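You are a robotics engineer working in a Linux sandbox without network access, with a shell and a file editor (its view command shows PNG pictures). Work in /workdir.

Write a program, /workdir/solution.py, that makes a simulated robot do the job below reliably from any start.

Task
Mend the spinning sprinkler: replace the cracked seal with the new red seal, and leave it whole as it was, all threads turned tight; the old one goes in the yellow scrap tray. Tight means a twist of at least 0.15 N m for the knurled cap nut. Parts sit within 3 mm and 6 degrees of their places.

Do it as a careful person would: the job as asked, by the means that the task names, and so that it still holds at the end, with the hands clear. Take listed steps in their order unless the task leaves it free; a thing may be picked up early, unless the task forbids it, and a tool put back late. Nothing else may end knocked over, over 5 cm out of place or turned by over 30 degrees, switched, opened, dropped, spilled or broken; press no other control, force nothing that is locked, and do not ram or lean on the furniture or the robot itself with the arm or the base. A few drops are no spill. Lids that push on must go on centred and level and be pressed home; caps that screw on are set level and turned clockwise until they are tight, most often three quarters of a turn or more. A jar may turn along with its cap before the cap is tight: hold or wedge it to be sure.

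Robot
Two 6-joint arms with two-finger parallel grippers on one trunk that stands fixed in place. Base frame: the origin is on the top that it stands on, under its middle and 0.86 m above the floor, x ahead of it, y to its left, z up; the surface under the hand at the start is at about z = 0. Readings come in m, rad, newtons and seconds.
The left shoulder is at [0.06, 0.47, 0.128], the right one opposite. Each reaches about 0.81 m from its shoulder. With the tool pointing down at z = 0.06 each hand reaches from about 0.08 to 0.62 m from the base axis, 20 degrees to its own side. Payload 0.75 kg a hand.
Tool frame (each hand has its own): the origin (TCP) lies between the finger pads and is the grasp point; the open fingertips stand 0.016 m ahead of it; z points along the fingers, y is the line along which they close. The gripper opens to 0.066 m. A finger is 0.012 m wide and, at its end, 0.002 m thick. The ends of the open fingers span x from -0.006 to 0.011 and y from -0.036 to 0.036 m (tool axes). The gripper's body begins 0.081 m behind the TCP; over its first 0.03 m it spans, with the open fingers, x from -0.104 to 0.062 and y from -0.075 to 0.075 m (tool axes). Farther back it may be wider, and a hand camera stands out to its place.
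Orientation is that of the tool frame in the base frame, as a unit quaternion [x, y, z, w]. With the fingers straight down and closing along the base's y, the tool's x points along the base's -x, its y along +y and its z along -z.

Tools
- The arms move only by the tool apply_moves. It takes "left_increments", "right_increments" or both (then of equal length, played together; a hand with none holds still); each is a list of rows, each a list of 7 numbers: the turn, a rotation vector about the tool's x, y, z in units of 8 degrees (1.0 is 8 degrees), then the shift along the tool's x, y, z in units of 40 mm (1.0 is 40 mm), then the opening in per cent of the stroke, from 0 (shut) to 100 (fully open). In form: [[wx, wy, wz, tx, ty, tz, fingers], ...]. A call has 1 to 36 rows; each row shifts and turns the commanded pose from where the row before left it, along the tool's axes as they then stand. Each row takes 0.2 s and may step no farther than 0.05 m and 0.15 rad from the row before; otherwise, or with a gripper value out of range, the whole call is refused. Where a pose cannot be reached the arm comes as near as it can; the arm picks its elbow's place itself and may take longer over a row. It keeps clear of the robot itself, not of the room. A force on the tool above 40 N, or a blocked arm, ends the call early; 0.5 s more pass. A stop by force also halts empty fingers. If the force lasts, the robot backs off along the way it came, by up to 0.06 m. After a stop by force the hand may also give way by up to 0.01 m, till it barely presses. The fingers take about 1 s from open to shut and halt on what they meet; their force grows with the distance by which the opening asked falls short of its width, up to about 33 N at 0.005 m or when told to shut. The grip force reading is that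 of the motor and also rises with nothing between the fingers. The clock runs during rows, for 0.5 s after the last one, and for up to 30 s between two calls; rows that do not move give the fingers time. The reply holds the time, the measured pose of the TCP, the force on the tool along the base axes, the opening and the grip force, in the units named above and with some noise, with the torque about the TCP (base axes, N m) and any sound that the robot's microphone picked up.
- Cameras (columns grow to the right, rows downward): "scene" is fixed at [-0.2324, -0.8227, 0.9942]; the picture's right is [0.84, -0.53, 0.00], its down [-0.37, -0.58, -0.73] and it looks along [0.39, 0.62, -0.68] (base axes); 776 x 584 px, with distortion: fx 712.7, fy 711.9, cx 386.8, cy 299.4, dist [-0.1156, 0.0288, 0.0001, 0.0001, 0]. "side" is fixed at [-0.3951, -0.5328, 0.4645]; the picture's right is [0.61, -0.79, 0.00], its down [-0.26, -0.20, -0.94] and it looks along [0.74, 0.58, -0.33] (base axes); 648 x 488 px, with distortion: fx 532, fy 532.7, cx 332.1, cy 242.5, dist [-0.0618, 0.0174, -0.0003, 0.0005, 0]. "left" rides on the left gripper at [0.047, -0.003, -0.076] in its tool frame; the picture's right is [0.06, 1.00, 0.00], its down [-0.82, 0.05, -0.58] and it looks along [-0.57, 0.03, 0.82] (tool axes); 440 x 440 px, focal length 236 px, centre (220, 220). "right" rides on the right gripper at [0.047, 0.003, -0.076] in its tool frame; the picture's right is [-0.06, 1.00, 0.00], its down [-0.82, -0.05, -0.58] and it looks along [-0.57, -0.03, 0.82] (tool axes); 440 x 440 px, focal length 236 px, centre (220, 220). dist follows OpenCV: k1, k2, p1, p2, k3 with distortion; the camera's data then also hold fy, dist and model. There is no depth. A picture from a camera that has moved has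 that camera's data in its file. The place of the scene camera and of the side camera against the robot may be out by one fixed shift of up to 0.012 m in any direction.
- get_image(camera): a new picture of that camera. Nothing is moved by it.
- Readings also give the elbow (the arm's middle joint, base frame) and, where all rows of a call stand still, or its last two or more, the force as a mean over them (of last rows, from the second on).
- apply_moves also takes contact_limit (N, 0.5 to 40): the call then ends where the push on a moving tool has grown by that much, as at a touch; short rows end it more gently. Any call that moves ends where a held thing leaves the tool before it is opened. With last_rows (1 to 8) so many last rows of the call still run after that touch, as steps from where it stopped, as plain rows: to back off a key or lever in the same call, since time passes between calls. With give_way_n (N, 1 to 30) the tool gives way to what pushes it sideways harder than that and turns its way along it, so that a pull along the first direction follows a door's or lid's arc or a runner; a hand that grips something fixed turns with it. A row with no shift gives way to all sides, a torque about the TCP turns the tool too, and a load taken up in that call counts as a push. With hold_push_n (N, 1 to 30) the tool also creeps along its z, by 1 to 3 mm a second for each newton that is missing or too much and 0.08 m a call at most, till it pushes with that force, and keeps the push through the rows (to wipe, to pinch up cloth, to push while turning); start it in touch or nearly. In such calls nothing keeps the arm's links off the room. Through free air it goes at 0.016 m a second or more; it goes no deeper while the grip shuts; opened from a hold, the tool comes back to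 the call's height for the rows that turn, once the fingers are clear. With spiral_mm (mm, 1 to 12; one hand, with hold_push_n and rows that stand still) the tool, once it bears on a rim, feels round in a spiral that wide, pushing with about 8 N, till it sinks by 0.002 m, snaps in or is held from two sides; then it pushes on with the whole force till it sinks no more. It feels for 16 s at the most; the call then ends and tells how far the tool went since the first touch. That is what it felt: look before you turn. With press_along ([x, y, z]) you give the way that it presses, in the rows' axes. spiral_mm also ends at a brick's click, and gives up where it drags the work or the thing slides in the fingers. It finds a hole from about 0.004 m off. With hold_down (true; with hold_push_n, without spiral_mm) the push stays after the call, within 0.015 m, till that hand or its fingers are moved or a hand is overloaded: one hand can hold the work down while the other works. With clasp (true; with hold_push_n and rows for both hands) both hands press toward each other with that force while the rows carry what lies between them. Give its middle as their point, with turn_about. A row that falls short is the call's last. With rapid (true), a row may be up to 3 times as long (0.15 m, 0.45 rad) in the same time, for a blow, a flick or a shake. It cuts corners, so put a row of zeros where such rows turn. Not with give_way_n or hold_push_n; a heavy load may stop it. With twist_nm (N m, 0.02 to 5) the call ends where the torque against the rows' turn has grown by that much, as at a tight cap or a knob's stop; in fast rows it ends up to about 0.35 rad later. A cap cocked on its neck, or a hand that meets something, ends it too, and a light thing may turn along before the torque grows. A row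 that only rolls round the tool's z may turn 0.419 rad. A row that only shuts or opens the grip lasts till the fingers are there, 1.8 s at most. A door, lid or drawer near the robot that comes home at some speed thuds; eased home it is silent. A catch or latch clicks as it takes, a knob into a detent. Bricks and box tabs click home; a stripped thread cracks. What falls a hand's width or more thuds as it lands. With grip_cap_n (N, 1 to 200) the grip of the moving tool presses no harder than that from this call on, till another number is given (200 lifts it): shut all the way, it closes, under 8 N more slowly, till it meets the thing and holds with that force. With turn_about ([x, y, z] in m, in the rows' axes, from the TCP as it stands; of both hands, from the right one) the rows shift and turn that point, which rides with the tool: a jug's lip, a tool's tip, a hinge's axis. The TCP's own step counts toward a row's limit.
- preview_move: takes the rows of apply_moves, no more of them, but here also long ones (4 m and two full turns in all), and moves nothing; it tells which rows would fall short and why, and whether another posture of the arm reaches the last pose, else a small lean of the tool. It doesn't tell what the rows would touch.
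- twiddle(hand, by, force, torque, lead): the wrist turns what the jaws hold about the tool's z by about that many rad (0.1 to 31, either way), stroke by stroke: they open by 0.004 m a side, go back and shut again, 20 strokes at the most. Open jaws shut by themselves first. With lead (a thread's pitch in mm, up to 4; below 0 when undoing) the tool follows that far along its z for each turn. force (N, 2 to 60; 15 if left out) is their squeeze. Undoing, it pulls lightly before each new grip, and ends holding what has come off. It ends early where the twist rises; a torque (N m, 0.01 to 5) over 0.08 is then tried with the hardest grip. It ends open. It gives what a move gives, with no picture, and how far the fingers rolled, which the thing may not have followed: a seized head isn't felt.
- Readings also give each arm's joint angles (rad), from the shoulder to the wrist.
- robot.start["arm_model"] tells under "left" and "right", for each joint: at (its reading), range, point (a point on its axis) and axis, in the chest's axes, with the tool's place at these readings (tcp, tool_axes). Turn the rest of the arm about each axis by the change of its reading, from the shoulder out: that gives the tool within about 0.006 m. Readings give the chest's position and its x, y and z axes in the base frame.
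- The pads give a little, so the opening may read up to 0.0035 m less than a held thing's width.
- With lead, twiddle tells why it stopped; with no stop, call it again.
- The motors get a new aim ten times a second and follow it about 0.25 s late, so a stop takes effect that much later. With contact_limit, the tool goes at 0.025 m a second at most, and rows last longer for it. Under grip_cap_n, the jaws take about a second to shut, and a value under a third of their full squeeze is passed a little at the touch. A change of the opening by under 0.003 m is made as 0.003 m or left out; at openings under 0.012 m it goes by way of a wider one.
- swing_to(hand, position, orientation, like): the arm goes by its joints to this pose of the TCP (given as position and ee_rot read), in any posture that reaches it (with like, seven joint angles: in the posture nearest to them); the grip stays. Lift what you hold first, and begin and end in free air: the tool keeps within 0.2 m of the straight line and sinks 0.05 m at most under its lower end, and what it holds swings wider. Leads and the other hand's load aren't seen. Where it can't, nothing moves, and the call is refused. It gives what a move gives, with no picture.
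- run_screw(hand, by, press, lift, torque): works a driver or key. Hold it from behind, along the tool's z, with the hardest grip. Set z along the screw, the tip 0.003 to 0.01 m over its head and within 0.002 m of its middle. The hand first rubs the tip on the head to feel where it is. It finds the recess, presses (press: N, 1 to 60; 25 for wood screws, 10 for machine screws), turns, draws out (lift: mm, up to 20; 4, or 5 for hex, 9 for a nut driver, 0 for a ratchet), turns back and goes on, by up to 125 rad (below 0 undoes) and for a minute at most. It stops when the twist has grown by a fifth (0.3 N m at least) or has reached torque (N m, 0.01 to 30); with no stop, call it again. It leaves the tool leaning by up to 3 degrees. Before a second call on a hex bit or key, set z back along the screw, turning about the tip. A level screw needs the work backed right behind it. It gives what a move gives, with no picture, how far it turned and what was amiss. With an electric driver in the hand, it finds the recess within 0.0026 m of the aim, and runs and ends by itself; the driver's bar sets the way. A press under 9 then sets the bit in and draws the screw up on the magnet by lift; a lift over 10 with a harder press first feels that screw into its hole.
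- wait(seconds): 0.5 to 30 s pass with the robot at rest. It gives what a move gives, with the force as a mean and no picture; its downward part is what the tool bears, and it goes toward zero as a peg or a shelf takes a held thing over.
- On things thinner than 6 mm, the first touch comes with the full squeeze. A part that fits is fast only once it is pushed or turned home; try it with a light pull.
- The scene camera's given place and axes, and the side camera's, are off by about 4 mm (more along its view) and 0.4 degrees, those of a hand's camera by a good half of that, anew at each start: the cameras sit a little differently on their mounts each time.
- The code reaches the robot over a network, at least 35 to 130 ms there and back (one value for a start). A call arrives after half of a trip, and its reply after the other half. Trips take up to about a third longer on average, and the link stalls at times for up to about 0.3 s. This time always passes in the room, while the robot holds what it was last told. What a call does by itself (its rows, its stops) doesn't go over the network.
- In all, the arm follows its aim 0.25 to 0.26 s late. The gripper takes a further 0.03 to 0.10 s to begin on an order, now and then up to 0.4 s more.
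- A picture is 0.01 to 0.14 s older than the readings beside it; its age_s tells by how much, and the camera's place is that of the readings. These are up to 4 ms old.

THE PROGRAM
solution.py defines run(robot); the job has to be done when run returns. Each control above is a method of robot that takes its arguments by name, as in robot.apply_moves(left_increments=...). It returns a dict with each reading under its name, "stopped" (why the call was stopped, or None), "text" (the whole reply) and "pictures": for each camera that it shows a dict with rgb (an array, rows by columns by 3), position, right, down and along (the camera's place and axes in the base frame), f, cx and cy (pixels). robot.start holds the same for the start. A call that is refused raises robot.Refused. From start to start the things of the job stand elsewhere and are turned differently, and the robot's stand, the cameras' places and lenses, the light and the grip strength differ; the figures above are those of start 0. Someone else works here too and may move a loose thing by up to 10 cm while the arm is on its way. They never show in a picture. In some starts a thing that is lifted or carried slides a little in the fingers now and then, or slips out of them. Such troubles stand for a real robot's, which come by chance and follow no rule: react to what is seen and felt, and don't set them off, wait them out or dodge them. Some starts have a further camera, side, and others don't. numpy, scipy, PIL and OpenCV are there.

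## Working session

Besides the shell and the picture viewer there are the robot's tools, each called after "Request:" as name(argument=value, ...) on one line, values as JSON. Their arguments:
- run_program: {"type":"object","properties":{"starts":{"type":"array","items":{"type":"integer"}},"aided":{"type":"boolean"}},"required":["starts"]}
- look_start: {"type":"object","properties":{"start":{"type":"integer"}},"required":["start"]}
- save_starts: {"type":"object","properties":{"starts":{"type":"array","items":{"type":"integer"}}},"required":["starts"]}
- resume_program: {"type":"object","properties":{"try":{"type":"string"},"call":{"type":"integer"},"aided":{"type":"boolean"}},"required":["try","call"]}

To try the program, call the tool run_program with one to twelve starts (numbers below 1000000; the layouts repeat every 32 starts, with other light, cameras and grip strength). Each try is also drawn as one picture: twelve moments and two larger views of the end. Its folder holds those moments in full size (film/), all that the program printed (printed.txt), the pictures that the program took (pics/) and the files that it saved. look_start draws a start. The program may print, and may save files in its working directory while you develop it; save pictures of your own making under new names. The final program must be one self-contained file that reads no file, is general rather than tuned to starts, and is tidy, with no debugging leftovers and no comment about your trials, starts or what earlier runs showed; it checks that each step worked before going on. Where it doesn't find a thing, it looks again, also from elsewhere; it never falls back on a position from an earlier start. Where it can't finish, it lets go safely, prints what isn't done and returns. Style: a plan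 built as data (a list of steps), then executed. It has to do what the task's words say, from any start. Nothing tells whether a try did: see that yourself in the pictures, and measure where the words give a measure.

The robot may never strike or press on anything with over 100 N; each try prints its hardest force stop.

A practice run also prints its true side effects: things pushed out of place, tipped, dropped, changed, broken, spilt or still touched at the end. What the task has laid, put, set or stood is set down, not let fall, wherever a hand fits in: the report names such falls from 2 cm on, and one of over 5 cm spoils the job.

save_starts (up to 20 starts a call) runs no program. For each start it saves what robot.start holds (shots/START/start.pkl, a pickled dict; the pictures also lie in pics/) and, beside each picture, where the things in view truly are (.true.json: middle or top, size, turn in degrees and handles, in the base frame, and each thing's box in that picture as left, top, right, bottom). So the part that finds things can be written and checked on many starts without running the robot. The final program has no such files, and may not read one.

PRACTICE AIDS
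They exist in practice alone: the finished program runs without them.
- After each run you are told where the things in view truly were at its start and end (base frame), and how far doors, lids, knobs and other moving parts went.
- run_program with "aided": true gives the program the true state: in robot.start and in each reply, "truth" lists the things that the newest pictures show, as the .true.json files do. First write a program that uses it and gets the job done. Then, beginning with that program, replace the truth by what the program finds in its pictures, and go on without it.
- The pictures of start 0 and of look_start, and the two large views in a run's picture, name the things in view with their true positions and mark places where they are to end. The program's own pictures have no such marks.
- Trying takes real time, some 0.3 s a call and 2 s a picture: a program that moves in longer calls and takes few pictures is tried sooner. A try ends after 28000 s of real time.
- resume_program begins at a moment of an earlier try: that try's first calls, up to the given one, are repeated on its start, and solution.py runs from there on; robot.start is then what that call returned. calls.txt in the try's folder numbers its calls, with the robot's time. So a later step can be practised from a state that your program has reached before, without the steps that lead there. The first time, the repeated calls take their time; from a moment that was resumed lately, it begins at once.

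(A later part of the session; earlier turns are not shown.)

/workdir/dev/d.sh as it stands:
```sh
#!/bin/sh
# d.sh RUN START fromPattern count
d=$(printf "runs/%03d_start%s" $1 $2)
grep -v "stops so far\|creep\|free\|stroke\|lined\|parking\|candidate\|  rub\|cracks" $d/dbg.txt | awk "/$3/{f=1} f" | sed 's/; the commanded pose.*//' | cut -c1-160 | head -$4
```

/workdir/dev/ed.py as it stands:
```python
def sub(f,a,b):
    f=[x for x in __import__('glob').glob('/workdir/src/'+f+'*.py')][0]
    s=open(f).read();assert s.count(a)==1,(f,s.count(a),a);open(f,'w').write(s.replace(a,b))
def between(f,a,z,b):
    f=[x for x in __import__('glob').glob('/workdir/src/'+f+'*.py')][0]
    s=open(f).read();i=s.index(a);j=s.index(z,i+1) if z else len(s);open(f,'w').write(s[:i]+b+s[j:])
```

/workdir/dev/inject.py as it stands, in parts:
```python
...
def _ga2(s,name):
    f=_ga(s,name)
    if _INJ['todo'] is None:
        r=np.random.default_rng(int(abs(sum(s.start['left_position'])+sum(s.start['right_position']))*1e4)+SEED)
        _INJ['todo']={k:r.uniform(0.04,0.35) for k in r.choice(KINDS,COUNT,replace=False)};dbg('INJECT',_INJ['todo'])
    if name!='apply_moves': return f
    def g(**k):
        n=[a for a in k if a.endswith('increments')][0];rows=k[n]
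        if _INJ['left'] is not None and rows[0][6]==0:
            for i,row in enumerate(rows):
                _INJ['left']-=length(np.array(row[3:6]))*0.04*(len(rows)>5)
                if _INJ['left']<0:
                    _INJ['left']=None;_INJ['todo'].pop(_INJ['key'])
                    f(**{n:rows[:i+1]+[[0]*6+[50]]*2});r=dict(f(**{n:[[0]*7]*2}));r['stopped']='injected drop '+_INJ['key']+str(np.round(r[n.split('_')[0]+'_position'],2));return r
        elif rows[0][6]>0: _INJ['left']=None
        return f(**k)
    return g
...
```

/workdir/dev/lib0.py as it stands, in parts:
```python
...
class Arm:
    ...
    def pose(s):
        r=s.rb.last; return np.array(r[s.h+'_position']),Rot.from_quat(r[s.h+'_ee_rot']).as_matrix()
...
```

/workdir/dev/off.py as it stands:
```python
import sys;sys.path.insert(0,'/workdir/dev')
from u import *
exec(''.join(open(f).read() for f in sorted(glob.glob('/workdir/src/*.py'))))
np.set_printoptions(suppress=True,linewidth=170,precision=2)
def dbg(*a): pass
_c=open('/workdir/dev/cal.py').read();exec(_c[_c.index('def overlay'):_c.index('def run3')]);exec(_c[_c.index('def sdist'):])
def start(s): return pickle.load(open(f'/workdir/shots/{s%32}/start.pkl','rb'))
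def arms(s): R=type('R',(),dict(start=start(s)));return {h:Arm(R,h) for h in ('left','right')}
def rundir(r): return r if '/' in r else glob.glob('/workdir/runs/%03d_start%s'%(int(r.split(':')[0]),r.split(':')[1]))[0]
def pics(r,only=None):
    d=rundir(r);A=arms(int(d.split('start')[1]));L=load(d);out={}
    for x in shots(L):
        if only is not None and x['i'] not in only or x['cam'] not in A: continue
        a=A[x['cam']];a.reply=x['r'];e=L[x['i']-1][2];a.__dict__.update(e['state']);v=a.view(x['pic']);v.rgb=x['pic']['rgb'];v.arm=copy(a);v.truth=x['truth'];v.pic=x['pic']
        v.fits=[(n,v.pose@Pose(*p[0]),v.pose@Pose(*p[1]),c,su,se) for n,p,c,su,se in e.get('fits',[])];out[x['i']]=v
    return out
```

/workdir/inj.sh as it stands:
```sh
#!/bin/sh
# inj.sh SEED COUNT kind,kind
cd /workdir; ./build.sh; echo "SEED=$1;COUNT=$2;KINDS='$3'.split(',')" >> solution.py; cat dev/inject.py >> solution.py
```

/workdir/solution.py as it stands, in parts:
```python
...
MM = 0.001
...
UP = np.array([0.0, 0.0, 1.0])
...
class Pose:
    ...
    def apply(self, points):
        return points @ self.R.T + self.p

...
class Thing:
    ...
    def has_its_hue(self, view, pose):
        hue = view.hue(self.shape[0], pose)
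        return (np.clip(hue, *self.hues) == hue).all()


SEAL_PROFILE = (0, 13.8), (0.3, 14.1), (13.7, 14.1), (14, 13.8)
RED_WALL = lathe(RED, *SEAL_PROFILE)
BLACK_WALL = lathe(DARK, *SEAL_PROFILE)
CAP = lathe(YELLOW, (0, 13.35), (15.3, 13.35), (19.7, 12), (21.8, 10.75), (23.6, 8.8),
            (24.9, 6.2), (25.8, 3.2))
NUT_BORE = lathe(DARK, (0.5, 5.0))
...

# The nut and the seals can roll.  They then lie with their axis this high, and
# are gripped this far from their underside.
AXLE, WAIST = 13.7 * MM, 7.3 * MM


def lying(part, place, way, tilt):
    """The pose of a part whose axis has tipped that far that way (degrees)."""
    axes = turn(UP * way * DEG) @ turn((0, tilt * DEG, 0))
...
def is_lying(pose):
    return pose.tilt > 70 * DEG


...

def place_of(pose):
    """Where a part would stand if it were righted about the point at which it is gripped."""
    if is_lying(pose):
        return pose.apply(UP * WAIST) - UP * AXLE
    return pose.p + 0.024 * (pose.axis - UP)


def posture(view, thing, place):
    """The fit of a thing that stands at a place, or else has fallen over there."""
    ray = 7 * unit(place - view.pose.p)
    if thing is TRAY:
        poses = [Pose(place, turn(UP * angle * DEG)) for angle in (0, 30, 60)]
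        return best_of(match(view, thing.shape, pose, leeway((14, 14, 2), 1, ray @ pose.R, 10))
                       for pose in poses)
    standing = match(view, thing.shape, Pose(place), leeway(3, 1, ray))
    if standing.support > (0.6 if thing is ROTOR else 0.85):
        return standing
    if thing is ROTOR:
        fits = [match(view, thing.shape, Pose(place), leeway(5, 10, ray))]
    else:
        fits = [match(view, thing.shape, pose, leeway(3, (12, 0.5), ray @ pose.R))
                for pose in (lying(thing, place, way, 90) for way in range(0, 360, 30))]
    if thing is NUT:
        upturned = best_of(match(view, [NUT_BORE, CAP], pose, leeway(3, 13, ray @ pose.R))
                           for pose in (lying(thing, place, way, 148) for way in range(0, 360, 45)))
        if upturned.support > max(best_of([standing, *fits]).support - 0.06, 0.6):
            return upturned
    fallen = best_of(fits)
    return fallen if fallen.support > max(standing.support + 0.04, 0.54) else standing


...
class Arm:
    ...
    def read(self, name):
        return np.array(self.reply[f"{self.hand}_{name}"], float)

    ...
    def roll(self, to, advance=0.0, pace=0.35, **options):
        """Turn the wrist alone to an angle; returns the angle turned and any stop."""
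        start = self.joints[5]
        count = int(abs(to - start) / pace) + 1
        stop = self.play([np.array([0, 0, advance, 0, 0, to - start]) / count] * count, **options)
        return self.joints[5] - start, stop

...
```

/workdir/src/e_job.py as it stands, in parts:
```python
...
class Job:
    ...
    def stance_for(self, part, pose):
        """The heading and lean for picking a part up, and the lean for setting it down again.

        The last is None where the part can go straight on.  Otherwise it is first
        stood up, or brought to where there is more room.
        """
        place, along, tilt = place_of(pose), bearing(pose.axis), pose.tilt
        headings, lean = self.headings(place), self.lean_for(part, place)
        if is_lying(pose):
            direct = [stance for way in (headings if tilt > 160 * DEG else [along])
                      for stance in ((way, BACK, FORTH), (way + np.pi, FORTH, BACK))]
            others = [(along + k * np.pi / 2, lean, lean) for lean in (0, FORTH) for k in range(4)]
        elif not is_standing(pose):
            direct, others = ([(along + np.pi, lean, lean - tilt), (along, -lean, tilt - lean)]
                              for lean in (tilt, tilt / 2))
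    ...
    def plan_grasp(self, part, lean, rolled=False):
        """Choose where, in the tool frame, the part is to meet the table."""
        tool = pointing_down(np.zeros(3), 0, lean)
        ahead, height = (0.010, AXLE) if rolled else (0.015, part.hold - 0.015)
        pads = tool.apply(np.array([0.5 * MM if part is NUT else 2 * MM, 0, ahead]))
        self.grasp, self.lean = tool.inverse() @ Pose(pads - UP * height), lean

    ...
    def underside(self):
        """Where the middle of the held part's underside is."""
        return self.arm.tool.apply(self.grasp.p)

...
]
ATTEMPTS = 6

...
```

```bash
cd /workdir && cat > /tmp/e.py <<'E'
exec(open('dev/ed.py').read())
between('c','def place_of','def posture','')
sub('c','''        return (np.clip(hue, *self.hues) == hue).all()
''','''        return (np.clip(hue, *self.hues) == hue).all()

    def place(self, pose):
        """Where it would stand if it were righted about the point at which it is gripped."""
        if is_lying(pose):
            return pose.apply(UP * WAIST) - UP * AXLE
        return pose.p + (self.hold - PADS) * (pose.axis - UP)
''')
sub('c','''# The nut and the seals can roll.  They then lie with their axis this high, and
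# are gripped this far from their underside.
AXLE, WAIST = 13.7 * MM, 7.3 * MM
''','''# The nut and the seals can roll.  They then lie with their axis this high, and
# are gripped this far from their underside.
AXLE, WAIST = 13.7 * MM, 7.3 * MM

# How far ahead of the tool's origin the fingers touch a part.
PADS = 0.015
''')
f='/workdir/src/e_job.py';L=open(f).read().split('\n')
for i,l in enumerate(L):
    if 'place_of(' in l: L[i]=l.replace('place_of(','thing.place(' if 220<i<260 else 'part.place(')
open(f,'w').write('\n'.join(L))
sub('e','(0.015, part.hold - 0.015)','(PADS, part.hold - PADS)')
sub('e','ATTEMPTS = 6','ATTEMPTS = 8')
E
python3 /tmp/e.py; sed -n 386,418p src/e_job.py; ./inj.sh 7 1 "cap nut-on" && sed -i 's/r.uniform(0.04,0.35)/r.uniform(0.06,0.2)/' solution.py
```

```text
        return pose

    def lift(self, part, pose):
        """Grip a part on the table and raise it; tells whether it can go on in this grasp."""
        def gripping(gap):
            return self.carrying(part.place(pose) + UP * gap, heading)
        arm = self.arm
        arm.grip(WIDE)
        heading, lean, release = self.stance_for(part, pose)
        self.plan_grasp(part, lean, is_lying(pose))
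        for gap in (0.07, 0.03):
            self.travel(gripping(gap))
            before, pose = pose, self.look_closer(part, pose, gap / 3)
            if not (is_standing(pose) and is_standing(before)):
                heading, lean, release = self.stance_for(part, pose)
                self.plan_grasp(part, lean, is_lying(pose))
        arm.move(gripping(0.03), 0.01)
        self.snag = None if arm.creep(gripping(3 * MM), 5 * MM, 7 * MM, 18) else heading
        if self.snag is not None:
            raise Setback(f"the fingers do not get down beside the {part.name}")
        arm.settle(gripping(0), 0.8 * MM, 1.2 * MM)
        self.close_on(part)
        self.decoys.clear()
        if release is not None:
            self.plan_grasp(part, release, is_lying(pose))
        goal = arm.tool.shifted(UP * 0.035) if is_lying(pose) else gripping(0.03)
        offset = at_height(part.place(pose) - self.places[SPRINKLER], 0)
        if part is ROTOR and length(offset) < 0.065:
            goal = goal.shifted(0.04 * unit(offset) - offset)  # Its ring has to clear the stem.
        arm.move(goal, 0.01)
        return release is None

    def pick_up(self, part, destination):
1694 solution.py
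```

Request:
run_program(starts=[97,98,99,101,102,103,108,109,111,112], aided=true)

```text
start 97: the program ran to its end; ended at 1938 s after 1338 calls; force stops 0; side effects: none; picture: runs/028_start97/film.png
truly, at the start (base frame, m): sprinkler foot middle [0.204, -0.055, 0.073], turned -91.0 degrees; red seal middle [0.104, 0.095, 0.011], turned -83.0 degrees; sprinkler rotor middle [0.191, -0.053, 0.125], turned -91.0 degrees; knurled cap nut middle [0.199, -0.055, 0.149], turned -91.0 degrees; cracked seal middle [0.199, -0.055, 0.077], turned -91.0 degrees; yellow scrap tray top [0.204, -0.224, 0.004], turned -59.0 degrees; sprinkler leaflet middle [0.469, -0.332, 0.133], turned -75.0 degrees; yellow scrap tray middle [0.204, -0.224, 0.014], turned -59.0 degrees
truly, at the end (base frame, m): sprinkler foot middle [0.204, -0.055, 0.073], turned -91.0 degrees; red seal middle [0.198, -0.055, 0.077], turned -89.0 degrees; sprinkler rotor middle [0.191, -0.053, 0.125], turned -91.0 degrees; knurled cap nut middle [0.27, -0.36, 0.013], turned -62.0 degrees; cracked seal middle [0.204, -0.226, 0.011], turned -94.0 degrees; yellow scrap tray top [0.204, -0.224, 0.004], turned -59.0 degrees; sprinkler leaflet middle [0.469, -0.332, 0.133], turned -75.0 degrees; yellow scrap tray middle [0.204, -0.224, 0.014], turned -59.0 degrees
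screw the cap nut tight: the right arm was stopped: injected drop cap nut-on[ 0.27 -0.36  0.15]
screw the cap nut tight: the cap nut cannot be stood up
screw the cap nut tight: the cap nut cannot be stood up
screw the cap nut tight: the cap nut cannot be stood up
screw the cap nut tight: the cap nut cannot be stood up
screw the cap nut tight: the cap nut cannot be stood up
screw the cap nut tight: the cap nut cannot be stood up
screw the cap nut tight: the cap nut cannot be stood up
Not done: screw the cap nut tight; look the sprinkler over

start 98: the program ran to its end; ended at 734 s after 467 calls; force stops 0; side effects: none; picture: runs/028_start98/film.png
truly, at the start (base frame, m): sprinkler foot middle [0.144, -0.047, 0.073], turned -84.0 degrees; red seal middle [0.208, 0.166, 0.011], turned -78.0 degrees; sprinkler rotor middle [0.13, -0.047, 0.125], turned -84.0 degrees; knurled cap nut middle [0.138, -0.047, 0.149], turned -84.0 degrees; cracked seal middle [0.138, -0.047, 0.077], turned -84.0 degrees; yellow scrap tray top [0.258, -0.253, 0.004], turned -93.0 degrees; sprinkler leaflet middle [0.441, -0.157, 0.133], turned -92.0 degrees; yellow scrap tray middle [0.258, -0.253, 0.014], turned -93.0 degrees; spares dish middle [0.208, 0.166, 0.004], turned -78.0 degrees
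truly, at the end (base frame, m): sprinkler foot middle [0.14, -0.047, 0.073], turned -81.0 degrees; red seal middle [0.134, -0.048, 0.077], turned -70.0 degrees; sprinkler rotor middle [0.126, -0.047, 0.125], turned -81.0 degrees; knurled cap nut middle [0.135, -0.048, 0.149], turned -178.0 degrees; cracked seal middle [0.258, -0.253, 0.011], turned 41.0 degrees; yellow scrap tray top [0.258, -0.253, 0.004], turned -93.0 degrees; yellow scrap tray middle [0.258, -0.253, 0.014], turned -93.0 degrees; sprinkler leaflet middle [0.441, -0.157, 0.133], turned -92.0 degrees; spares dish middle [0.207, 0.166, 0.004], turned -78.0 degrees
screw the cap nut tight: the right arm was stopped: injected drop cap nut-on[ 0.32 -0.46  0.13]
The sprinkler is mended.

start 99: the program ran to its end; ended at 950 s after 572 calls; force stops 0; side effects: none; picture: runs/028_start99/film.png
truly, at the start (base frame, m): sprinkler foot middle [0.192, -0.023, 0.073], turned -94.0 degrees; red seal middle [0.154, 0.151, 0.011], turned -106.0 degrees; sprinkler rotor middle [0.178, -0.02, 0.125], turned -94.0 degrees; knurled cap nut middle [0.186, -0.022, 0.149], turned -94.0 degrees; cracked seal middle [0.186, -0.022, 0.077], turned -94.0 degrees; yellow scrap tray top [0.222, -0.249, 0.004], turned -109.0 degrees; sprinkler leaflet middle [0.464, -0.111, 0.133], turned -84.0 degrees; yellow scrap tray middle [0.222, -0.249, 0.014], turned -109.0 degrees; spares dish middle [0.154, 0.151, 0.004], turned -106.0 degrees
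truly, at the end (base frame, m): sprinkler foot middle [0.192, -0.023, 0.073], turned -94.0 degrees; red seal middle [0.187, -0.023, 0.077], turned -103.0 degrees; sprinkler rotor middle [0.178, -0.02, 0.125], turned -94.0 degrees; knurled cap nut middle [0.276, -0.283, 0.013], turned -76.0 degrees; cracked seal middle [0.212, -0.24, 0.011], turned -102.0 degrees; yellow scrap tray top [0.215, -0.239, 0.004], turned -113.0 degrees; yellow scrap tray middle [0.215, -0.239, 0.014], turned -113.0 degrees; spares dish middle [0.154, 0.151, 0.004], turned -106.0 degrees; sprinkler leaflet middle [0.464, -0.111, 0.133], turned -84.0 degrees
put the rotor back: the rotor is no longer where it was
screw the cap nut tight: the right arm was stopped: injected drop cap nut-on[ 0.29 -0.38  0.22]
screw the cap nut tight: the cap nut is no longer where it was
screw the cap nut tight: the fingers do not get down beside the cap nut
screw the cap nut tight: the cap nut is no longer where it was
screw the cap nut tight: the cap nut cannot be made out
screw the cap nut tight: the cap nut is no longer where it was
screw the cap nut tight: the cap nut is nowhere to be seen
screw the cap nut tight: the cap nut is no longer where it was
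Not done: screw the cap nut tight; look the sprinkler over

start 101: the program ran to its end; ended at 1048 s after 719 calls; force stops 0; side effects: none; picture: runs/028_start101/film.png
truly, at the start (base frame, m): sprinkler foot middle [0.172, -0.038, 0.073], turned -81.0 degrees; red seal middle [0.154, 0.169, 0.011], turned -70.0 degrees; sprinkler rotor middle [0.159, -0.038, 0.125], turned -81.0 degrees; knurled cap nut middle [0.167, -0.039, 0.149], turned -81.0 degrees; cracked seal middle [0.167, -0.039, 0.077], turned -81.0 degrees; yellow scrap tray top [0.16, -0.2, 0.004], turned -92.0 degrees; sprinkler leaflet middle [0.502, -0.149, 0.133], turned -111.0 degrees; yellow scrap tray middle [0.16, -0.2, 0.014], turned -92.0 degrees; spares dish middle [0.154, 0.169, 0.004], turned -70.0 degrees
truly, at the end (base frame, m): sprinkler foot middle [0.17, -0.038, 0.073], turned -79.0 degrees; red seal middle [0.164, -0.039, 0.077], turned -59.0 degrees; sprinkler rotor middle [0.157, -0.039, 0.125], turned -77.0 degrees; knurled cap nut middle [0.165, -0.039, 0.149], turned -32.0 degrees; cracked seal middle [0.159, -0.195, 0.011], turned -85.0 degrees; yellow scrap tray top [0.16, -0.2, 0.004], turned -92.0 degrees; sprinkler leaflet middle [0.286, 0.267, 0.037], turned -139.0 degrees; yellow scrap tray middle [0.16, -0.2, 0.014], turned -92.0 degrees; spares dish middle [0.154, 0.169, 0.004], turned -70.0 degrees
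put the rotor back: the rotor is no longer where it was
put the rotor back: the rotor catches on the spindle
screw the cap nut tight: the right arm was stopped: injected drop cap nut-on[-0.02 -0.22  0.15]
screw the cap nut tight: the cap nut does not come down on its thread
The sprinkler is mended.

start 102: the program ran to its end; ended at 689 s after 468 calls; force stops 0; side effects: none; picture: runs/028_start102/film.png
truly, at the start (base frame, m): sprinkler foot middle [0.175, -0.053, 0.073], turned -74.0 degrees; red seal middle [0.228, 0.131, 0.011], turned -90.0 degrees; sprinkler rotor middle [0.162, -0.056, 0.125], turned -74.0 degrees; knurled cap nut middle [0.17, -0.055, 0.149], turned -74.0 degrees; cracked seal middle [0.17, -0.055, 0.077], turned -74.0 degrees; yellow scrap tray top [0.175, -0.267, 0.004], turned -54.0 degrees; sprinkler leaflet middle [0.438, -0.153, 0.133], turned -103.0 degrees; yellow scrap tray middle [0.175, -0.267, 0.014], turned -54.0 degrees
truly, at the end (base frame, m): sprinkler foot middle [0.175, -0.053, 0.073], turned -74.0 degrees; red seal middle [0.17, -0.055, 0.077], turned -122.0 degrees; sprinkler rotor middle [0.162, -0.055, 0.125], turned -73.0 degrees; knurled cap nut middle [0.17, -0.055, 0.149], turned -139.0 degrees; cracked seal middle [0.174, -0.268, 0.011], turned -87.0 degrees; yellow scrap tray top [0.175, -0.267, 0.004], turned -54.0 degrees; yellow scrap tray middle [0.175, -0.267, 0.014], turned -54.0 degrees; sprinkler leaflet middle [0.438, -0.153, 0.133], turned -103.0 degrees; spares dish middle [0.228, 0.131, 0.004], turned -90.0 degrees
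screw the cap nut tight: the right arm was stopped: injected drop cap nut-on[ 0.28 -0.42  0.12]
The sprinkler is mended.

start 103: the program ran to its end; ended at 811 s after 515 calls; force stops 0; side effects: none; picture: runs/028_start103/film.png
truly, at the start (base frame, m): sprinkler foot middle [0.193, -0.045, 0.073], turned -81.0 degrees; red seal middle [0.191, 0.155, 0.011], turned -55.0 degrees; sprinkler rotor middle [0.18, -0.046, 0.125], turned -81.0 degrees; knurled cap nut middle [0.188, -0.046, 0.149], turned -81.0 degrees; cracked seal middle [0.188, -0.046, 0.077], turned -81.0 degrees; yellow scrap tray top [0.227, -0.238, 0.004], turned -74.0 degrees; sprinkler leaflet middle [0.459, -0.275, 0.133], turned -84.0 degrees; yellow scrap tray middle [0.227, -0.238, 0.014], turned -74.0 degrees; spares dish middle [0.191, 0.155, 0.004], turned -55.0 degrees
truly, at the end (base frame, m): sprinkler foot middle [0.193, -0.045, 0.073], turned -81.0 degrees; red seal middle [0.188, -0.046, 0.077], turned -48.0 degrees; sprinkler rotor middle [0.18, -0.045, 0.125], turned -82.0 degrees; knurled cap nut middle [0.188, -0.046, 0.149], turned 42.0 degrees; cracked seal middle [0.224, -0.235, 0.011], turned -91.0 degrees; yellow scrap tray top [0.227, -0.237, 0.004], turned -74.0 degrees; sprinkler leaflet middle [0.459, -0.275, 0.133], turned -84.0 degrees; yellow scrap tray middle [0.227, -0.237, 0.014], turned -74.0 degrees; spares dish middle [0.192, 0.155, 0.004], turned -55.0 degrees
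screw the cap nut tight: the right arm was stopped: injected drop cap nut-on[ 0.29 -0.38  0.17]
screw the cap nut tight: the right arm was stopped: stopped in row 5 (right hand): the held thing left the tool; the commanded pose is now the measured one
screw the cap nut tight: the fingers do not get down beside the cap nut
The sprinkler is mended.

start 108: the program ran to its end; ended at 621 s after 425 calls; force stops 0; side effects: none; picture: runs/028_start108/film.png
truly, at the start (base frame, m): sprinkler foot middle [0.222, -0.088, 0.073], turned -83.0 degrees; red seal middle [0.134, 0.077, 0.011], turned -89.0 degrees; sprinkler rotor middle [0.209, -0.088, 0.125], turned -83.0 degrees; knurled cap nut middle [0.217, -0.089, 0.149], turned -83.0 degrees; cracked seal middle [0.217, -0.089, 0.077], turned -83.0 degrees; yellow scrap tray top [0.218, -0.272, 0.004], turned -84.0 degrees; sprinkler leaflet middle [0.454, -0.372, 0.133], turned -84.0 degrees; yellow scrap tray middle [0.218, -0.272, 0.014], turned -84.0 degrees
truly, at the end (base frame, m): sprinkler foot middle [0.223, -0.088, 0.073], turned -82.0 degrees; red seal middle [0.217, -0.089, 0.077], turned -104.0 degrees; sprinkler rotor middle [0.209, -0.088, 0.125], turned -83.0 degrees; knurled cap nut middle [0.217, -0.089, 0.149], turned -160.0 degrees; cracked seal middle [0.222, -0.271, 0.011], turned -98.0 degrees; yellow scrap tray top [0.218, -0.272, 0.004], turned -84.0 degrees; sprinkler leaflet middle [0.454, -0.372, 0.133], turned -84.0 degrees; yellow scrap tray middle [0.218, -0.272, 0.014], turned -84.0 degrees
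screw the cap nut tight: the right arm was stopped: injected drop cap nut-on[ 0.27 -0.4   0.17]
The sprinkler is mended.

start 109: the program ran to its end; ended at 655 s after 456 calls; force stops 0; side effects: none; picture: runs/028_start109/film.png
truly, at the start (base frame, m): sprinkler foot middle [0.312, -0.123, 0.073], turned -94.0 degrees; red seal middle [0.146, -0.05, 0.011], turned -83.0 degrees; sprinkler rotor middle [0.299, -0.12, 0.125], turned -94.0 degrees; knurled cap nut middle [0.307, -0.122, 0.149], turned -94.0 degrees; cracked seal middle [0.307, -0.122, 0.077], turned -94.0 degrees; yellow scrap tray top [0.309, -0.284, 0.004], turned -75.0 degrees; yellow scrap tray middle [0.309, -0.284, 0.014], turned -75.0 degrees; sprinkler leaflet middle [0.561, -0.255, 0.133], turned -82.0 degrees
truly, at the end (base frame, m): sprinkler foot middle [0.313, -0.122, 0.073], turned -95.0 degrees; red seal middle [0.307, -0.122, 0.077], turned -107.0 degrees; sprinkler rotor middle [0.299, -0.119, 0.125], turned -95.0 degrees; knurled cap nut middle [0.307, -0.122, 0.149], turned 164.0 degrees; cracked seal middle [0.307, -0.283, 0.011], turned -112.0 degrees; yellow scrap tray top [0.31, -0.284, 0.004], turned -75.0 degrees; yellow scrap tray middle [0.31, -0.284, 0.014], turned -75.0 degrees; sprinkler leaflet middle [0.561, -0.255, 0.133], turned -82.0 degrees
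screw the cap nut tight: the right arm was stopped: injected drop cap nut-on[ 0.34 -0.44  0.22]
The sprinkler is mended.

start 111: the program ran to its end; ended at 781 s after 521 calls; force stops 0; side effects: none; picture: runs/028_start111/film.png
truly, at the start (base frame, m): sprinkler foot middle [0.241, -0.061, 0.073], turned -84.0 degrees; red seal middle [0.152, 0.1, 0.011], turned -57.0 degrees; sprinkler rotor middle [0.227, -0.061, 0.125], turned -84.0 degrees; knurled cap nut middle [0.235, -0.061, 0.149], turned -84.0 degrees; cracked seal middle [0.235, -0.061, 0.077], turned -84.0 degrees; yellow scrap tray top [0.205, -0.256, 0.004], turned -106.0 degrees; spares dish middle [0.152, 0.1, 0.004], turned -57.0 degrees; yellow scrap tray middle [0.205, -0.256, 0.014], turned -106.0 degrees; sprinkler leaflet middle [0.569, -0.276, 0.133], turned -89.0 degrees
truly, at the end (base frame, m): sprinkler foot middle [0.241, -0.061, 0.073], turned -85.0 degrees; red seal middle [0.236, -0.062, 0.077], turned -60.0 degrees; sprinkler rotor middle [0.228, -0.061, 0.125], turned -84.0 degrees; knurled cap nut middle [0.236, -0.062, 0.149], turned -10.0 degrees; cracked seal middle [0.201, -0.254, 0.011], turned -92.0 degrees; yellow scrap tray top [0.205, -0.255, 0.004], turned -106.0 degrees; yellow scrap tray middle [0.205, -0.255, 0.014], turned -106.0 degrees; sprinkler leaflet middle [0.569, -0.276, 0.133], turned -89.0 degrees; spares dish middle [0.152, 0.1, 0.004], turned -57.0 degrees
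lift off the rotor and set it aside: the right arm was stopped: stopped in row 12 (right hand): the held thing left the tool; the commanded pose is now the measured one
screw the cap nut tight: the right arm was stopped: injected drop cap nut-on[ 0.04 -0.23  0.22]
The sprinkler is mended.

start 112: the program ran to its end; ended at 750 s after 510 calls; force stops 0; side effects: none; picture: runs/028_start112/film.png
truly, at the start (base frame, m): sprinkler foot middle [0.17, -0.046, 0.073], turned -73.0 degrees; red seal middle [0.212, 0.121, 0.011], turned -77.0 degrees; sprinkler rotor middle [0.156, -0.049, 0.125], turned -73.0 degrees; knurled cap nut middle [0.164, -0.048, 0.149], turned -73.0 degrees; cracked seal middle [0.164, -0.048, 0.077], turned -73.0 degrees; yellow scrap tray top [0.259, -0.243, 0.004], turned -85.0 degrees; sprinkler leaflet middle [0.509, -0.287, 0.133], turned -112.0 degrees; yellow scrap tray middle [0.259, -0.243, 0.014], turned -85.0 degrees
truly, at the end (base frame, m): sprinkler foot middle [0.173, -0.049, 0.073], turned -76.0 degrees; red seal middle [0.168, -0.051, 0.077], turned -110.0 degrees; sprinkler rotor middle [0.159, -0.051, 0.125], turned -76.0 degrees; knurled cap nut middle [0.167, -0.051, 0.149], turned -88.0 degrees; cracked seal middle [0.257, -0.245, 0.011], turned -100.0 degrees; yellow scrap tray top [0.259, -0.243, 0.004], turned -85.0 degrees; yellow scrap tray middle [0.259, -0.243, 0.014], turned -85.0 degrees; sprinkler leaflet middle [0.509, -0.287, 0.133], turned -112.0 degrees; spares dish middle [0.213, 0.121, 0.004], turned -77.0 degrees
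screw the cap nut tight: the right arm was stopped: injected drop cap nut-on[ 0.29 -0.39  0.24]
The sprinkler is mended.
```

View /workdir/runs/028_start101/film.png

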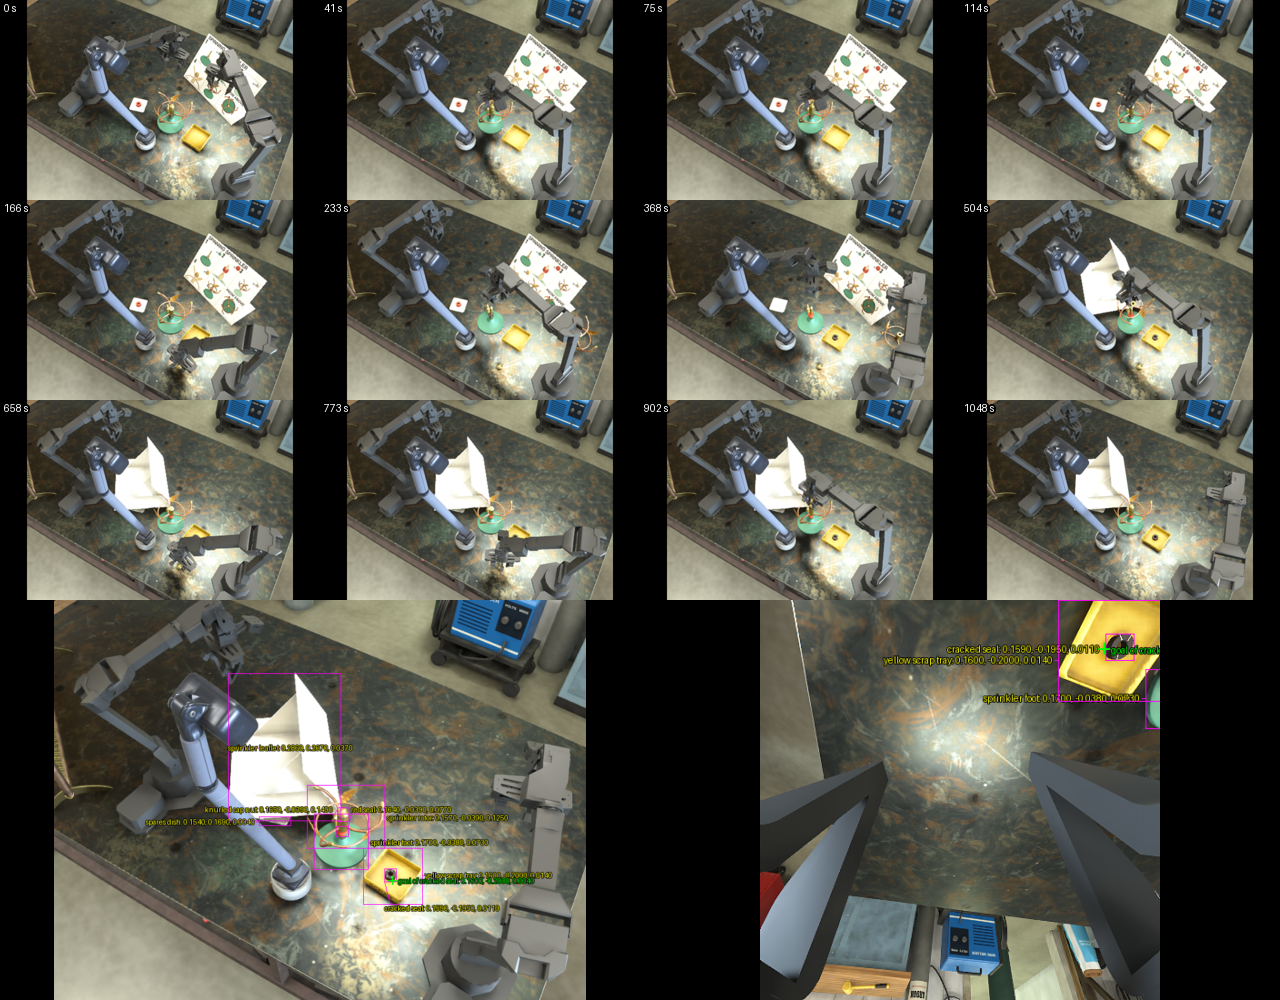

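```bash
cd /workdir && dev/d.sh 28 101 "put the rotor back" 400 | grep -v "sight\|on spindle" | cut -c1-140 | head -90
```

```text
[243] ===== put the rotor back 365.3
[247] find rotor [0.79] [ 342.01 -459.21    0.6 ] [0.4  0.02]
[248] stance [ 8.  0. nan] 0.05
[251] TRUE sprrot 411 -450 0 -147 0 |
[251] find rotor [0.45] None None
[251] >> put the rotor back: the rotor is no longer where it was
[251] ===== put the rotor back 380.3
[258] TRUE sprrot 425 -449 0 -147 0 |
[258] find rotor [0.82] [ 425.59 -454.3     1.67] [ 0.17 -0.29]
[260] find rotor [0.71] [ 426.86 -455.77   -0.03] [ 0.33 -0.2 ]
[261] stance [ 8.  0. nan] 0.01
[264] find rotor [0.8] [ 427.06 -456.46    0.02] [0.12 0.02]
[266] find rotor [0.89] [ 426.83 -456.82   -0.02] [0.01 0.06]
[278] grip rotor 0.0254 32.5
[280] TRUE sprrot 423 -450 24 -147 1 |
[280] held rotor [ 1.91 -0.27 38.67] [0.3  0.25] [0.93 0.63]
[284] TRUE sprrot 157 -23 131 -80 27 | sprlea 296 220 -129 -132 120 |
[284] held rotor [ 2.85 -0.52 39.46] [1.04 0.46] [0.13 0.63]
[286] TRUE sprrot 156 -45 116 -79 27 |
[286] held rotor [ 3.17 -0.8  39.07] [1.11 0.85] [0.16 0.63]
[288] TRUE sprrot 154 -46 101 -79 27 |
[288] held rotor [ 3.16 -0.79 39.16] [1.09 1.01] [0.17 0.63]
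[296] TRUE sprrot 154 -45 95 -79 27 |
[314] TRUE sprrot 151 -45 76 -74 35 |
[339] TRUE sprrot 155 -42 56 -65 40 |
[357] >> put the rotor back: the rotor catches on the spindle
[357] ===== put the rotor back 500.5
[364] stance [0. 0.] 0.057
[378] TRUE sprrot 343 -453 0 -142 0 |
[378] find rotor [0.69] [ 345.17 -457.7     0.27] [ 0.39 -0.03]
[379] stance [14.  0. nan] 0.04
[382] find rotor [0.75] [ 345.84 -458.77   -0.27] [ 0.36 -0.14]
[384] find rotor [0.85] [ 345.81 -459.34   -0.02] [ 0.16 -0.15]
[395] grip rotor 0.0254 32.9
[397] TRUE sprrot 341 -453 27 -141 0 |
[397] held rotor [ 0.99 -0.24 38.87] [0.47 0.11] [0.92 0.64]
[401] TRUE sprrot 162 -25 177 -78 1 | sprlea 295 224 -129 -132 120 |
[401] held rotor [ 0.46 -0.14 42.04] [ 1.72 -0.01] [0.88 0.66]
[403] TRUE sprrot 156 -40 164 -80 0 | sprlea 293 226 -129 -133 120 |
[403] held rotor [ 0.16 -0.22 42.08] [2.23 0.04] [0.8  0.66]
[406] TRUE sprrot 154 -41 146 -80 3 | sprlea 290 228 -129 -134 120 |
[406] held rotor [-1.71  0.01 41.98] [ 5.71 -0.38] [0.75 0.67]
[442] TRUE redsea 164 -39 70 -55 0 | sprrot 157 -40 84 -71 0 | sprlea 285 266 -129 -140 120 |
[442] ===== turn the rotor as it was 610.9
[445] rotor miss -8.999999999999988
[454] grip rotor 0.025 32.8
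[461] TRUE redsea 164 -39 70 -59 0 | sprrot 157 -39 84 -77 0 | sprlea 286 267 -129 -139 120 |
[461] rotor miss -2.4999999999999845
[461] ===== screw the cap nut tight 635.1
[465] find cap nut [0.92] [ -19.18 -217.78    2.38] [-0.02 -0.01]
[466] stance [-122.    0.   nan] 0.044
[469] find cap nut [0.78] [ -18.83 -218.77    0.85] [-0.06  0.08]
[471] find cap nut [0.84] [ -19.4  -218.44    3.36] [-0.12 -0.04]
[484] grip cap nut 0.0269 32.6
[486] TRUE capnut -18 -217 29 106 0 |
[486] held cap nut [-1.01 -0.1  24.75] [-0.46  0.04] [0.9  0.81]
[487] TEXT ['heard: thud']
[488] >> screw the cap nut tight: the right arm was stopped: injected drop cap nut-on[-0.02 -0.22  0.15]
[488] ===== screw the cap nut tight 674.6
[497] TRUE capnut 23 -133 -6 -16 90 |
[501] find cap nut [0.87] [  22.16 -131.6     3.44] [ -4.55 -57.11]
[503] find cap nut [0.85] [  24.45 -130.9     3.13] [-22.19 -52.82]
[504] stance [-208.79  -25.     40.  ] -0.02
[504] stance [-208.79  -25.     40.  ] -0.02
[507] stance [-204.06  -25.     40.  ] -0.02
[507] stance [-204.06  -25.     40.  ] -0.02
[509] stance [-202.29  -25.     40.  ] -0.02
[509] stance [-202.29  -25.     40.  ] -0.02
[520] grip cap nut 0.0269 33.3
[521] stance [46. 40.] 0.04
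[540] TRUE capnut -20 -223 0 -79 0 |
[540] find cap nut [0.92] [ -19.81 -225.35    2.79] [-0.01  0.01]
[541] stance [-76.   0.  nan] 0.04
[544] find cap nut [0.81] [ -19.35 -226.74    1.95] [-0.23  0.22]
[546] find cap nut [0.84] [ -19.82 -226.61    3.36] [-0.19  0.02]
[556] grip cap nut 0.0261 33.2
[558] TRUE capnut -20 -221 30 -80 0 |
[558] held cap nut [-0.4  -0.22 22.38] [ 0. -0.] [0.89 0.74]
[563] TRUE capnut 167 -22 182 -36 1 |
[563] held cap nut [-0.42 -0.27 22.48] [ 0. -0.] [0.77 0.74]
[565] TRUE capnut 166 -40 164 -36 1 |
[565] held cap nut [-0.67 -0.2  22.83] [ 0. -0.] [0.56 0.74]
[568] TRUE capnut 164 -39 153 -36 1 |
[568] held cap nut [ 5.3   0.19 18.12] [-4.58  0.51] [0.67 0.69]
[581] >> screw the cap nut tight: the cap nut does not come down on its thread
[581] ===== screw the cap nut tight 812.6
[585] stance [-120.    0.] 0.044
[601] TRUE capnut -17 -215 0 -120 0 |
[601] find cap nut [0.88] [ -17.7  -217.89    1.93] [-0.05 -0.02]
[602] stance [-122.    0.   nan] 0.044
```

```bash
cd /workdir && dev/d.sh 28 97 "injected drop" 400 | grep -v "sight\|on spindle" | cut -c1-110 | head -26; echo; dev/d.sh 28 99 "injected drop" 400 | grep -v "sight\|on spindle" | cut -c1-110 | head -50; cat runs/02[5-8]*/dbg.txt | grep " held .*\[" | grep -v TEXT | sed 's/.*held \([a-z ]*\) \[.*\[\([0-9.]*\) *[0-9.]* *\]$/\1 \2/' | awk '{n=$NF;$NF="";print $0, int(n*10)/10}' | sort | uniq -c | awk '$NF<0.7'
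```

```text
[359] >> screw the cap nut tight: the right arm was stopped: injected drop cap nut-on[ 0.27 -0.36  0.15]
[359] ===== screw the cap nut tight 499.6
[367] TRUE capnut 332 -538 -4 -48 90 |
[370] find cap nut [0.45] None None
[373] find cap nut [0.85] [259.41  65.63   2.37] [-51.25  25.63]
[377] find cap nut [0.45] None None
[380] find cap nut [0.65] [ 339.91 -149.66   -3.96] [23.79 52.12]
[383] find cap nut [0.45] None None
[386] find cap nut [0.6] None None
[388] find cap nut [0.6] None None
[390] find cap nut [0.6] None None
[393] find cap nut [0.6] None None
[397] find cap nut [0.6] None None
[400] find cap nut [0.6] None None
[402] find cap nut [1.] [ 321.53 -543.3     4.08] [46.32 33.72]
[404] find cap nut [0.88] [ 327.06 -544.03    2.16] [47.58 31.92]
[405] stance [ 49.35 -25.    40.  ] -0.04
[405] stance [139.35   0.     0.  ] 0.022
[408] stance [ 51.36 -25.    40.  ] -0.04
[408] stance [141.36   0.     0.  ] 0.022
[410] stance [ 52.56 -25.    40.  ] -0.04
[410] stance [142.56   0.     0.  ] 0.022
[419] grip cap nut 0.0254 32.2
[420] stance [88.  0.] 0.04
[436] TRUE capnut 270 -359 -4 -61 90 |
[436] find cap nut [0.93] [ 265.51 -361.96    2.04] [49.96 28.04]

[380] >> screw the cap nut tight: the right arm was stopped: injected drop cap nut-on[ 0.29 -0.38  0.22]
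[380] ===== screw the cap nut tight 525.6
[388] TRUE capnut 276 -283 -4 -75 90 | crasea 211 -241 4 -103 0 | scrtra 214 -240 0 -113 0 |
[391] find cap nut [0.93] [ 263.66 -276.13    3.8 ] [53.1  21.53]
[393] find cap nut [0.85] [ 260.7  -277.92    4.68] [51.96 24.15]
[394] stance [-18.77 -25.    40.  ] -0.04
[394] stance [161.23   0.     0.  ] 0.032
[397] find cap nut [0.91] [ 264.3  -280.36    4.63] [56.29 10.71]
[397] stance [-32.05 -25.    40.  ] -0.03
[397] stance [57.95 40.   40.  ] 0.031
[399] find cap nut [0.45] None None
[399] >> screw the cap nut tight: the cap nut is no longer where it was
[399] ===== screw the cap nut tight 559.1
[406] find cap nut [0.69] [ 261.03 -277.61    4.4 ] [52.32 23.35]
[407] stance [-19.65 -25.    40.  ] -0.04
[407] stance [160.35   0.     0.  ] 0.032
[410] find cap nut [0.59] [ 264.62 -280.65    5.37] [55.33 14.87]
[410] stance [-27.69 -25.    40.  ] -0.032
[410] stance [152.31   0.     0.  ] 0.04
[412] stance [-28.79 -25.    40.  ] -0.032
[412] stance [151.21   0.     0.  ] 0.04
[417] >> screw the cap nut tight: the fingers do not get down beside the cap nut
[417] ===== screw the cap nut tight 599.6
[424] TRUE capnut 276 -283 -4 -76 90 | crasea 212 -240 4 -102 0 | scrtra 215 -239 0 -113 0 |
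[424] find cap nut [0.65] [ 261.27 -277.16    3.88] [52.61 22.7 ]
[425] stance [-20.39 -25.    40.  ] -0.04
[425] stance [69.61  0.    0.  ] 0.02
[428] stance [-21.6 -25.   40. ] -0.042
[428] stance [68.4 40.  40. ] 0.022
[430] find cap nut [0.45] None None
[430] >> screw the cap nut tight: the cap nut is no longer where it was
[430] ===== screw the cap nut tight 626.0
[437] find cap nut [0.47] [ 145.86 -253.36    2.29] [-0.02 -0.05]
[439] find cap nut [0.55] [ 258.16 -200.75    1.04] [ 46.01 -34.15]
[441] find cap nut [0.47] [ 261.17 -278.84    4.32] [52.43 23.1 ]
[443] find cap nut [0.47] [ 145.88 -253.72    3.03] [-0.02 -0.03]
[445] find cap nut [0.45] None None
[448] find cap nut [0.8] [189.38 124.94   3.32] [29.55 49.09]
[452] find cap nut [0.45] None None
[455] find cap nut [0.6] None None
[457] find cap nut [0.6] None None
[459] find cap nut [0.6] None None
[462] find cap nut [0.6] None None
[466] find cap nut [0.6] None None
[469] find cap nut [0.6] None None
[471] find cap nut [0.6] None None
[474] find cap nut [0.61] [292.64  35.37   4.95] [ 20.39 -20.58]
[474] >> screw the cap nut tight: the cap nut cannot be made out
[474] ===== screw the cap nut tight 726.2
[480] find cap nut [0.49] [218.43  31.65  -0.85] [ 29.72 -48.99]
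      1 cap nut  0.3
      2 cap nut  0.4
      7 cap nut  0.5
     28 cap nut  0.6
      1 cracked seal  0
      3 cracked seal  0.4
      1 cracked seal  0.5
     10 cracked seal  0.6
      4 red seal  0.6
      5 rotor  0.1
      5 rotor  0.6
```

```bash
cd /workdir && python3 dev/show.py 28:99:393,397,399,410,412,424 440 - raw
```

```text
(no output)
```

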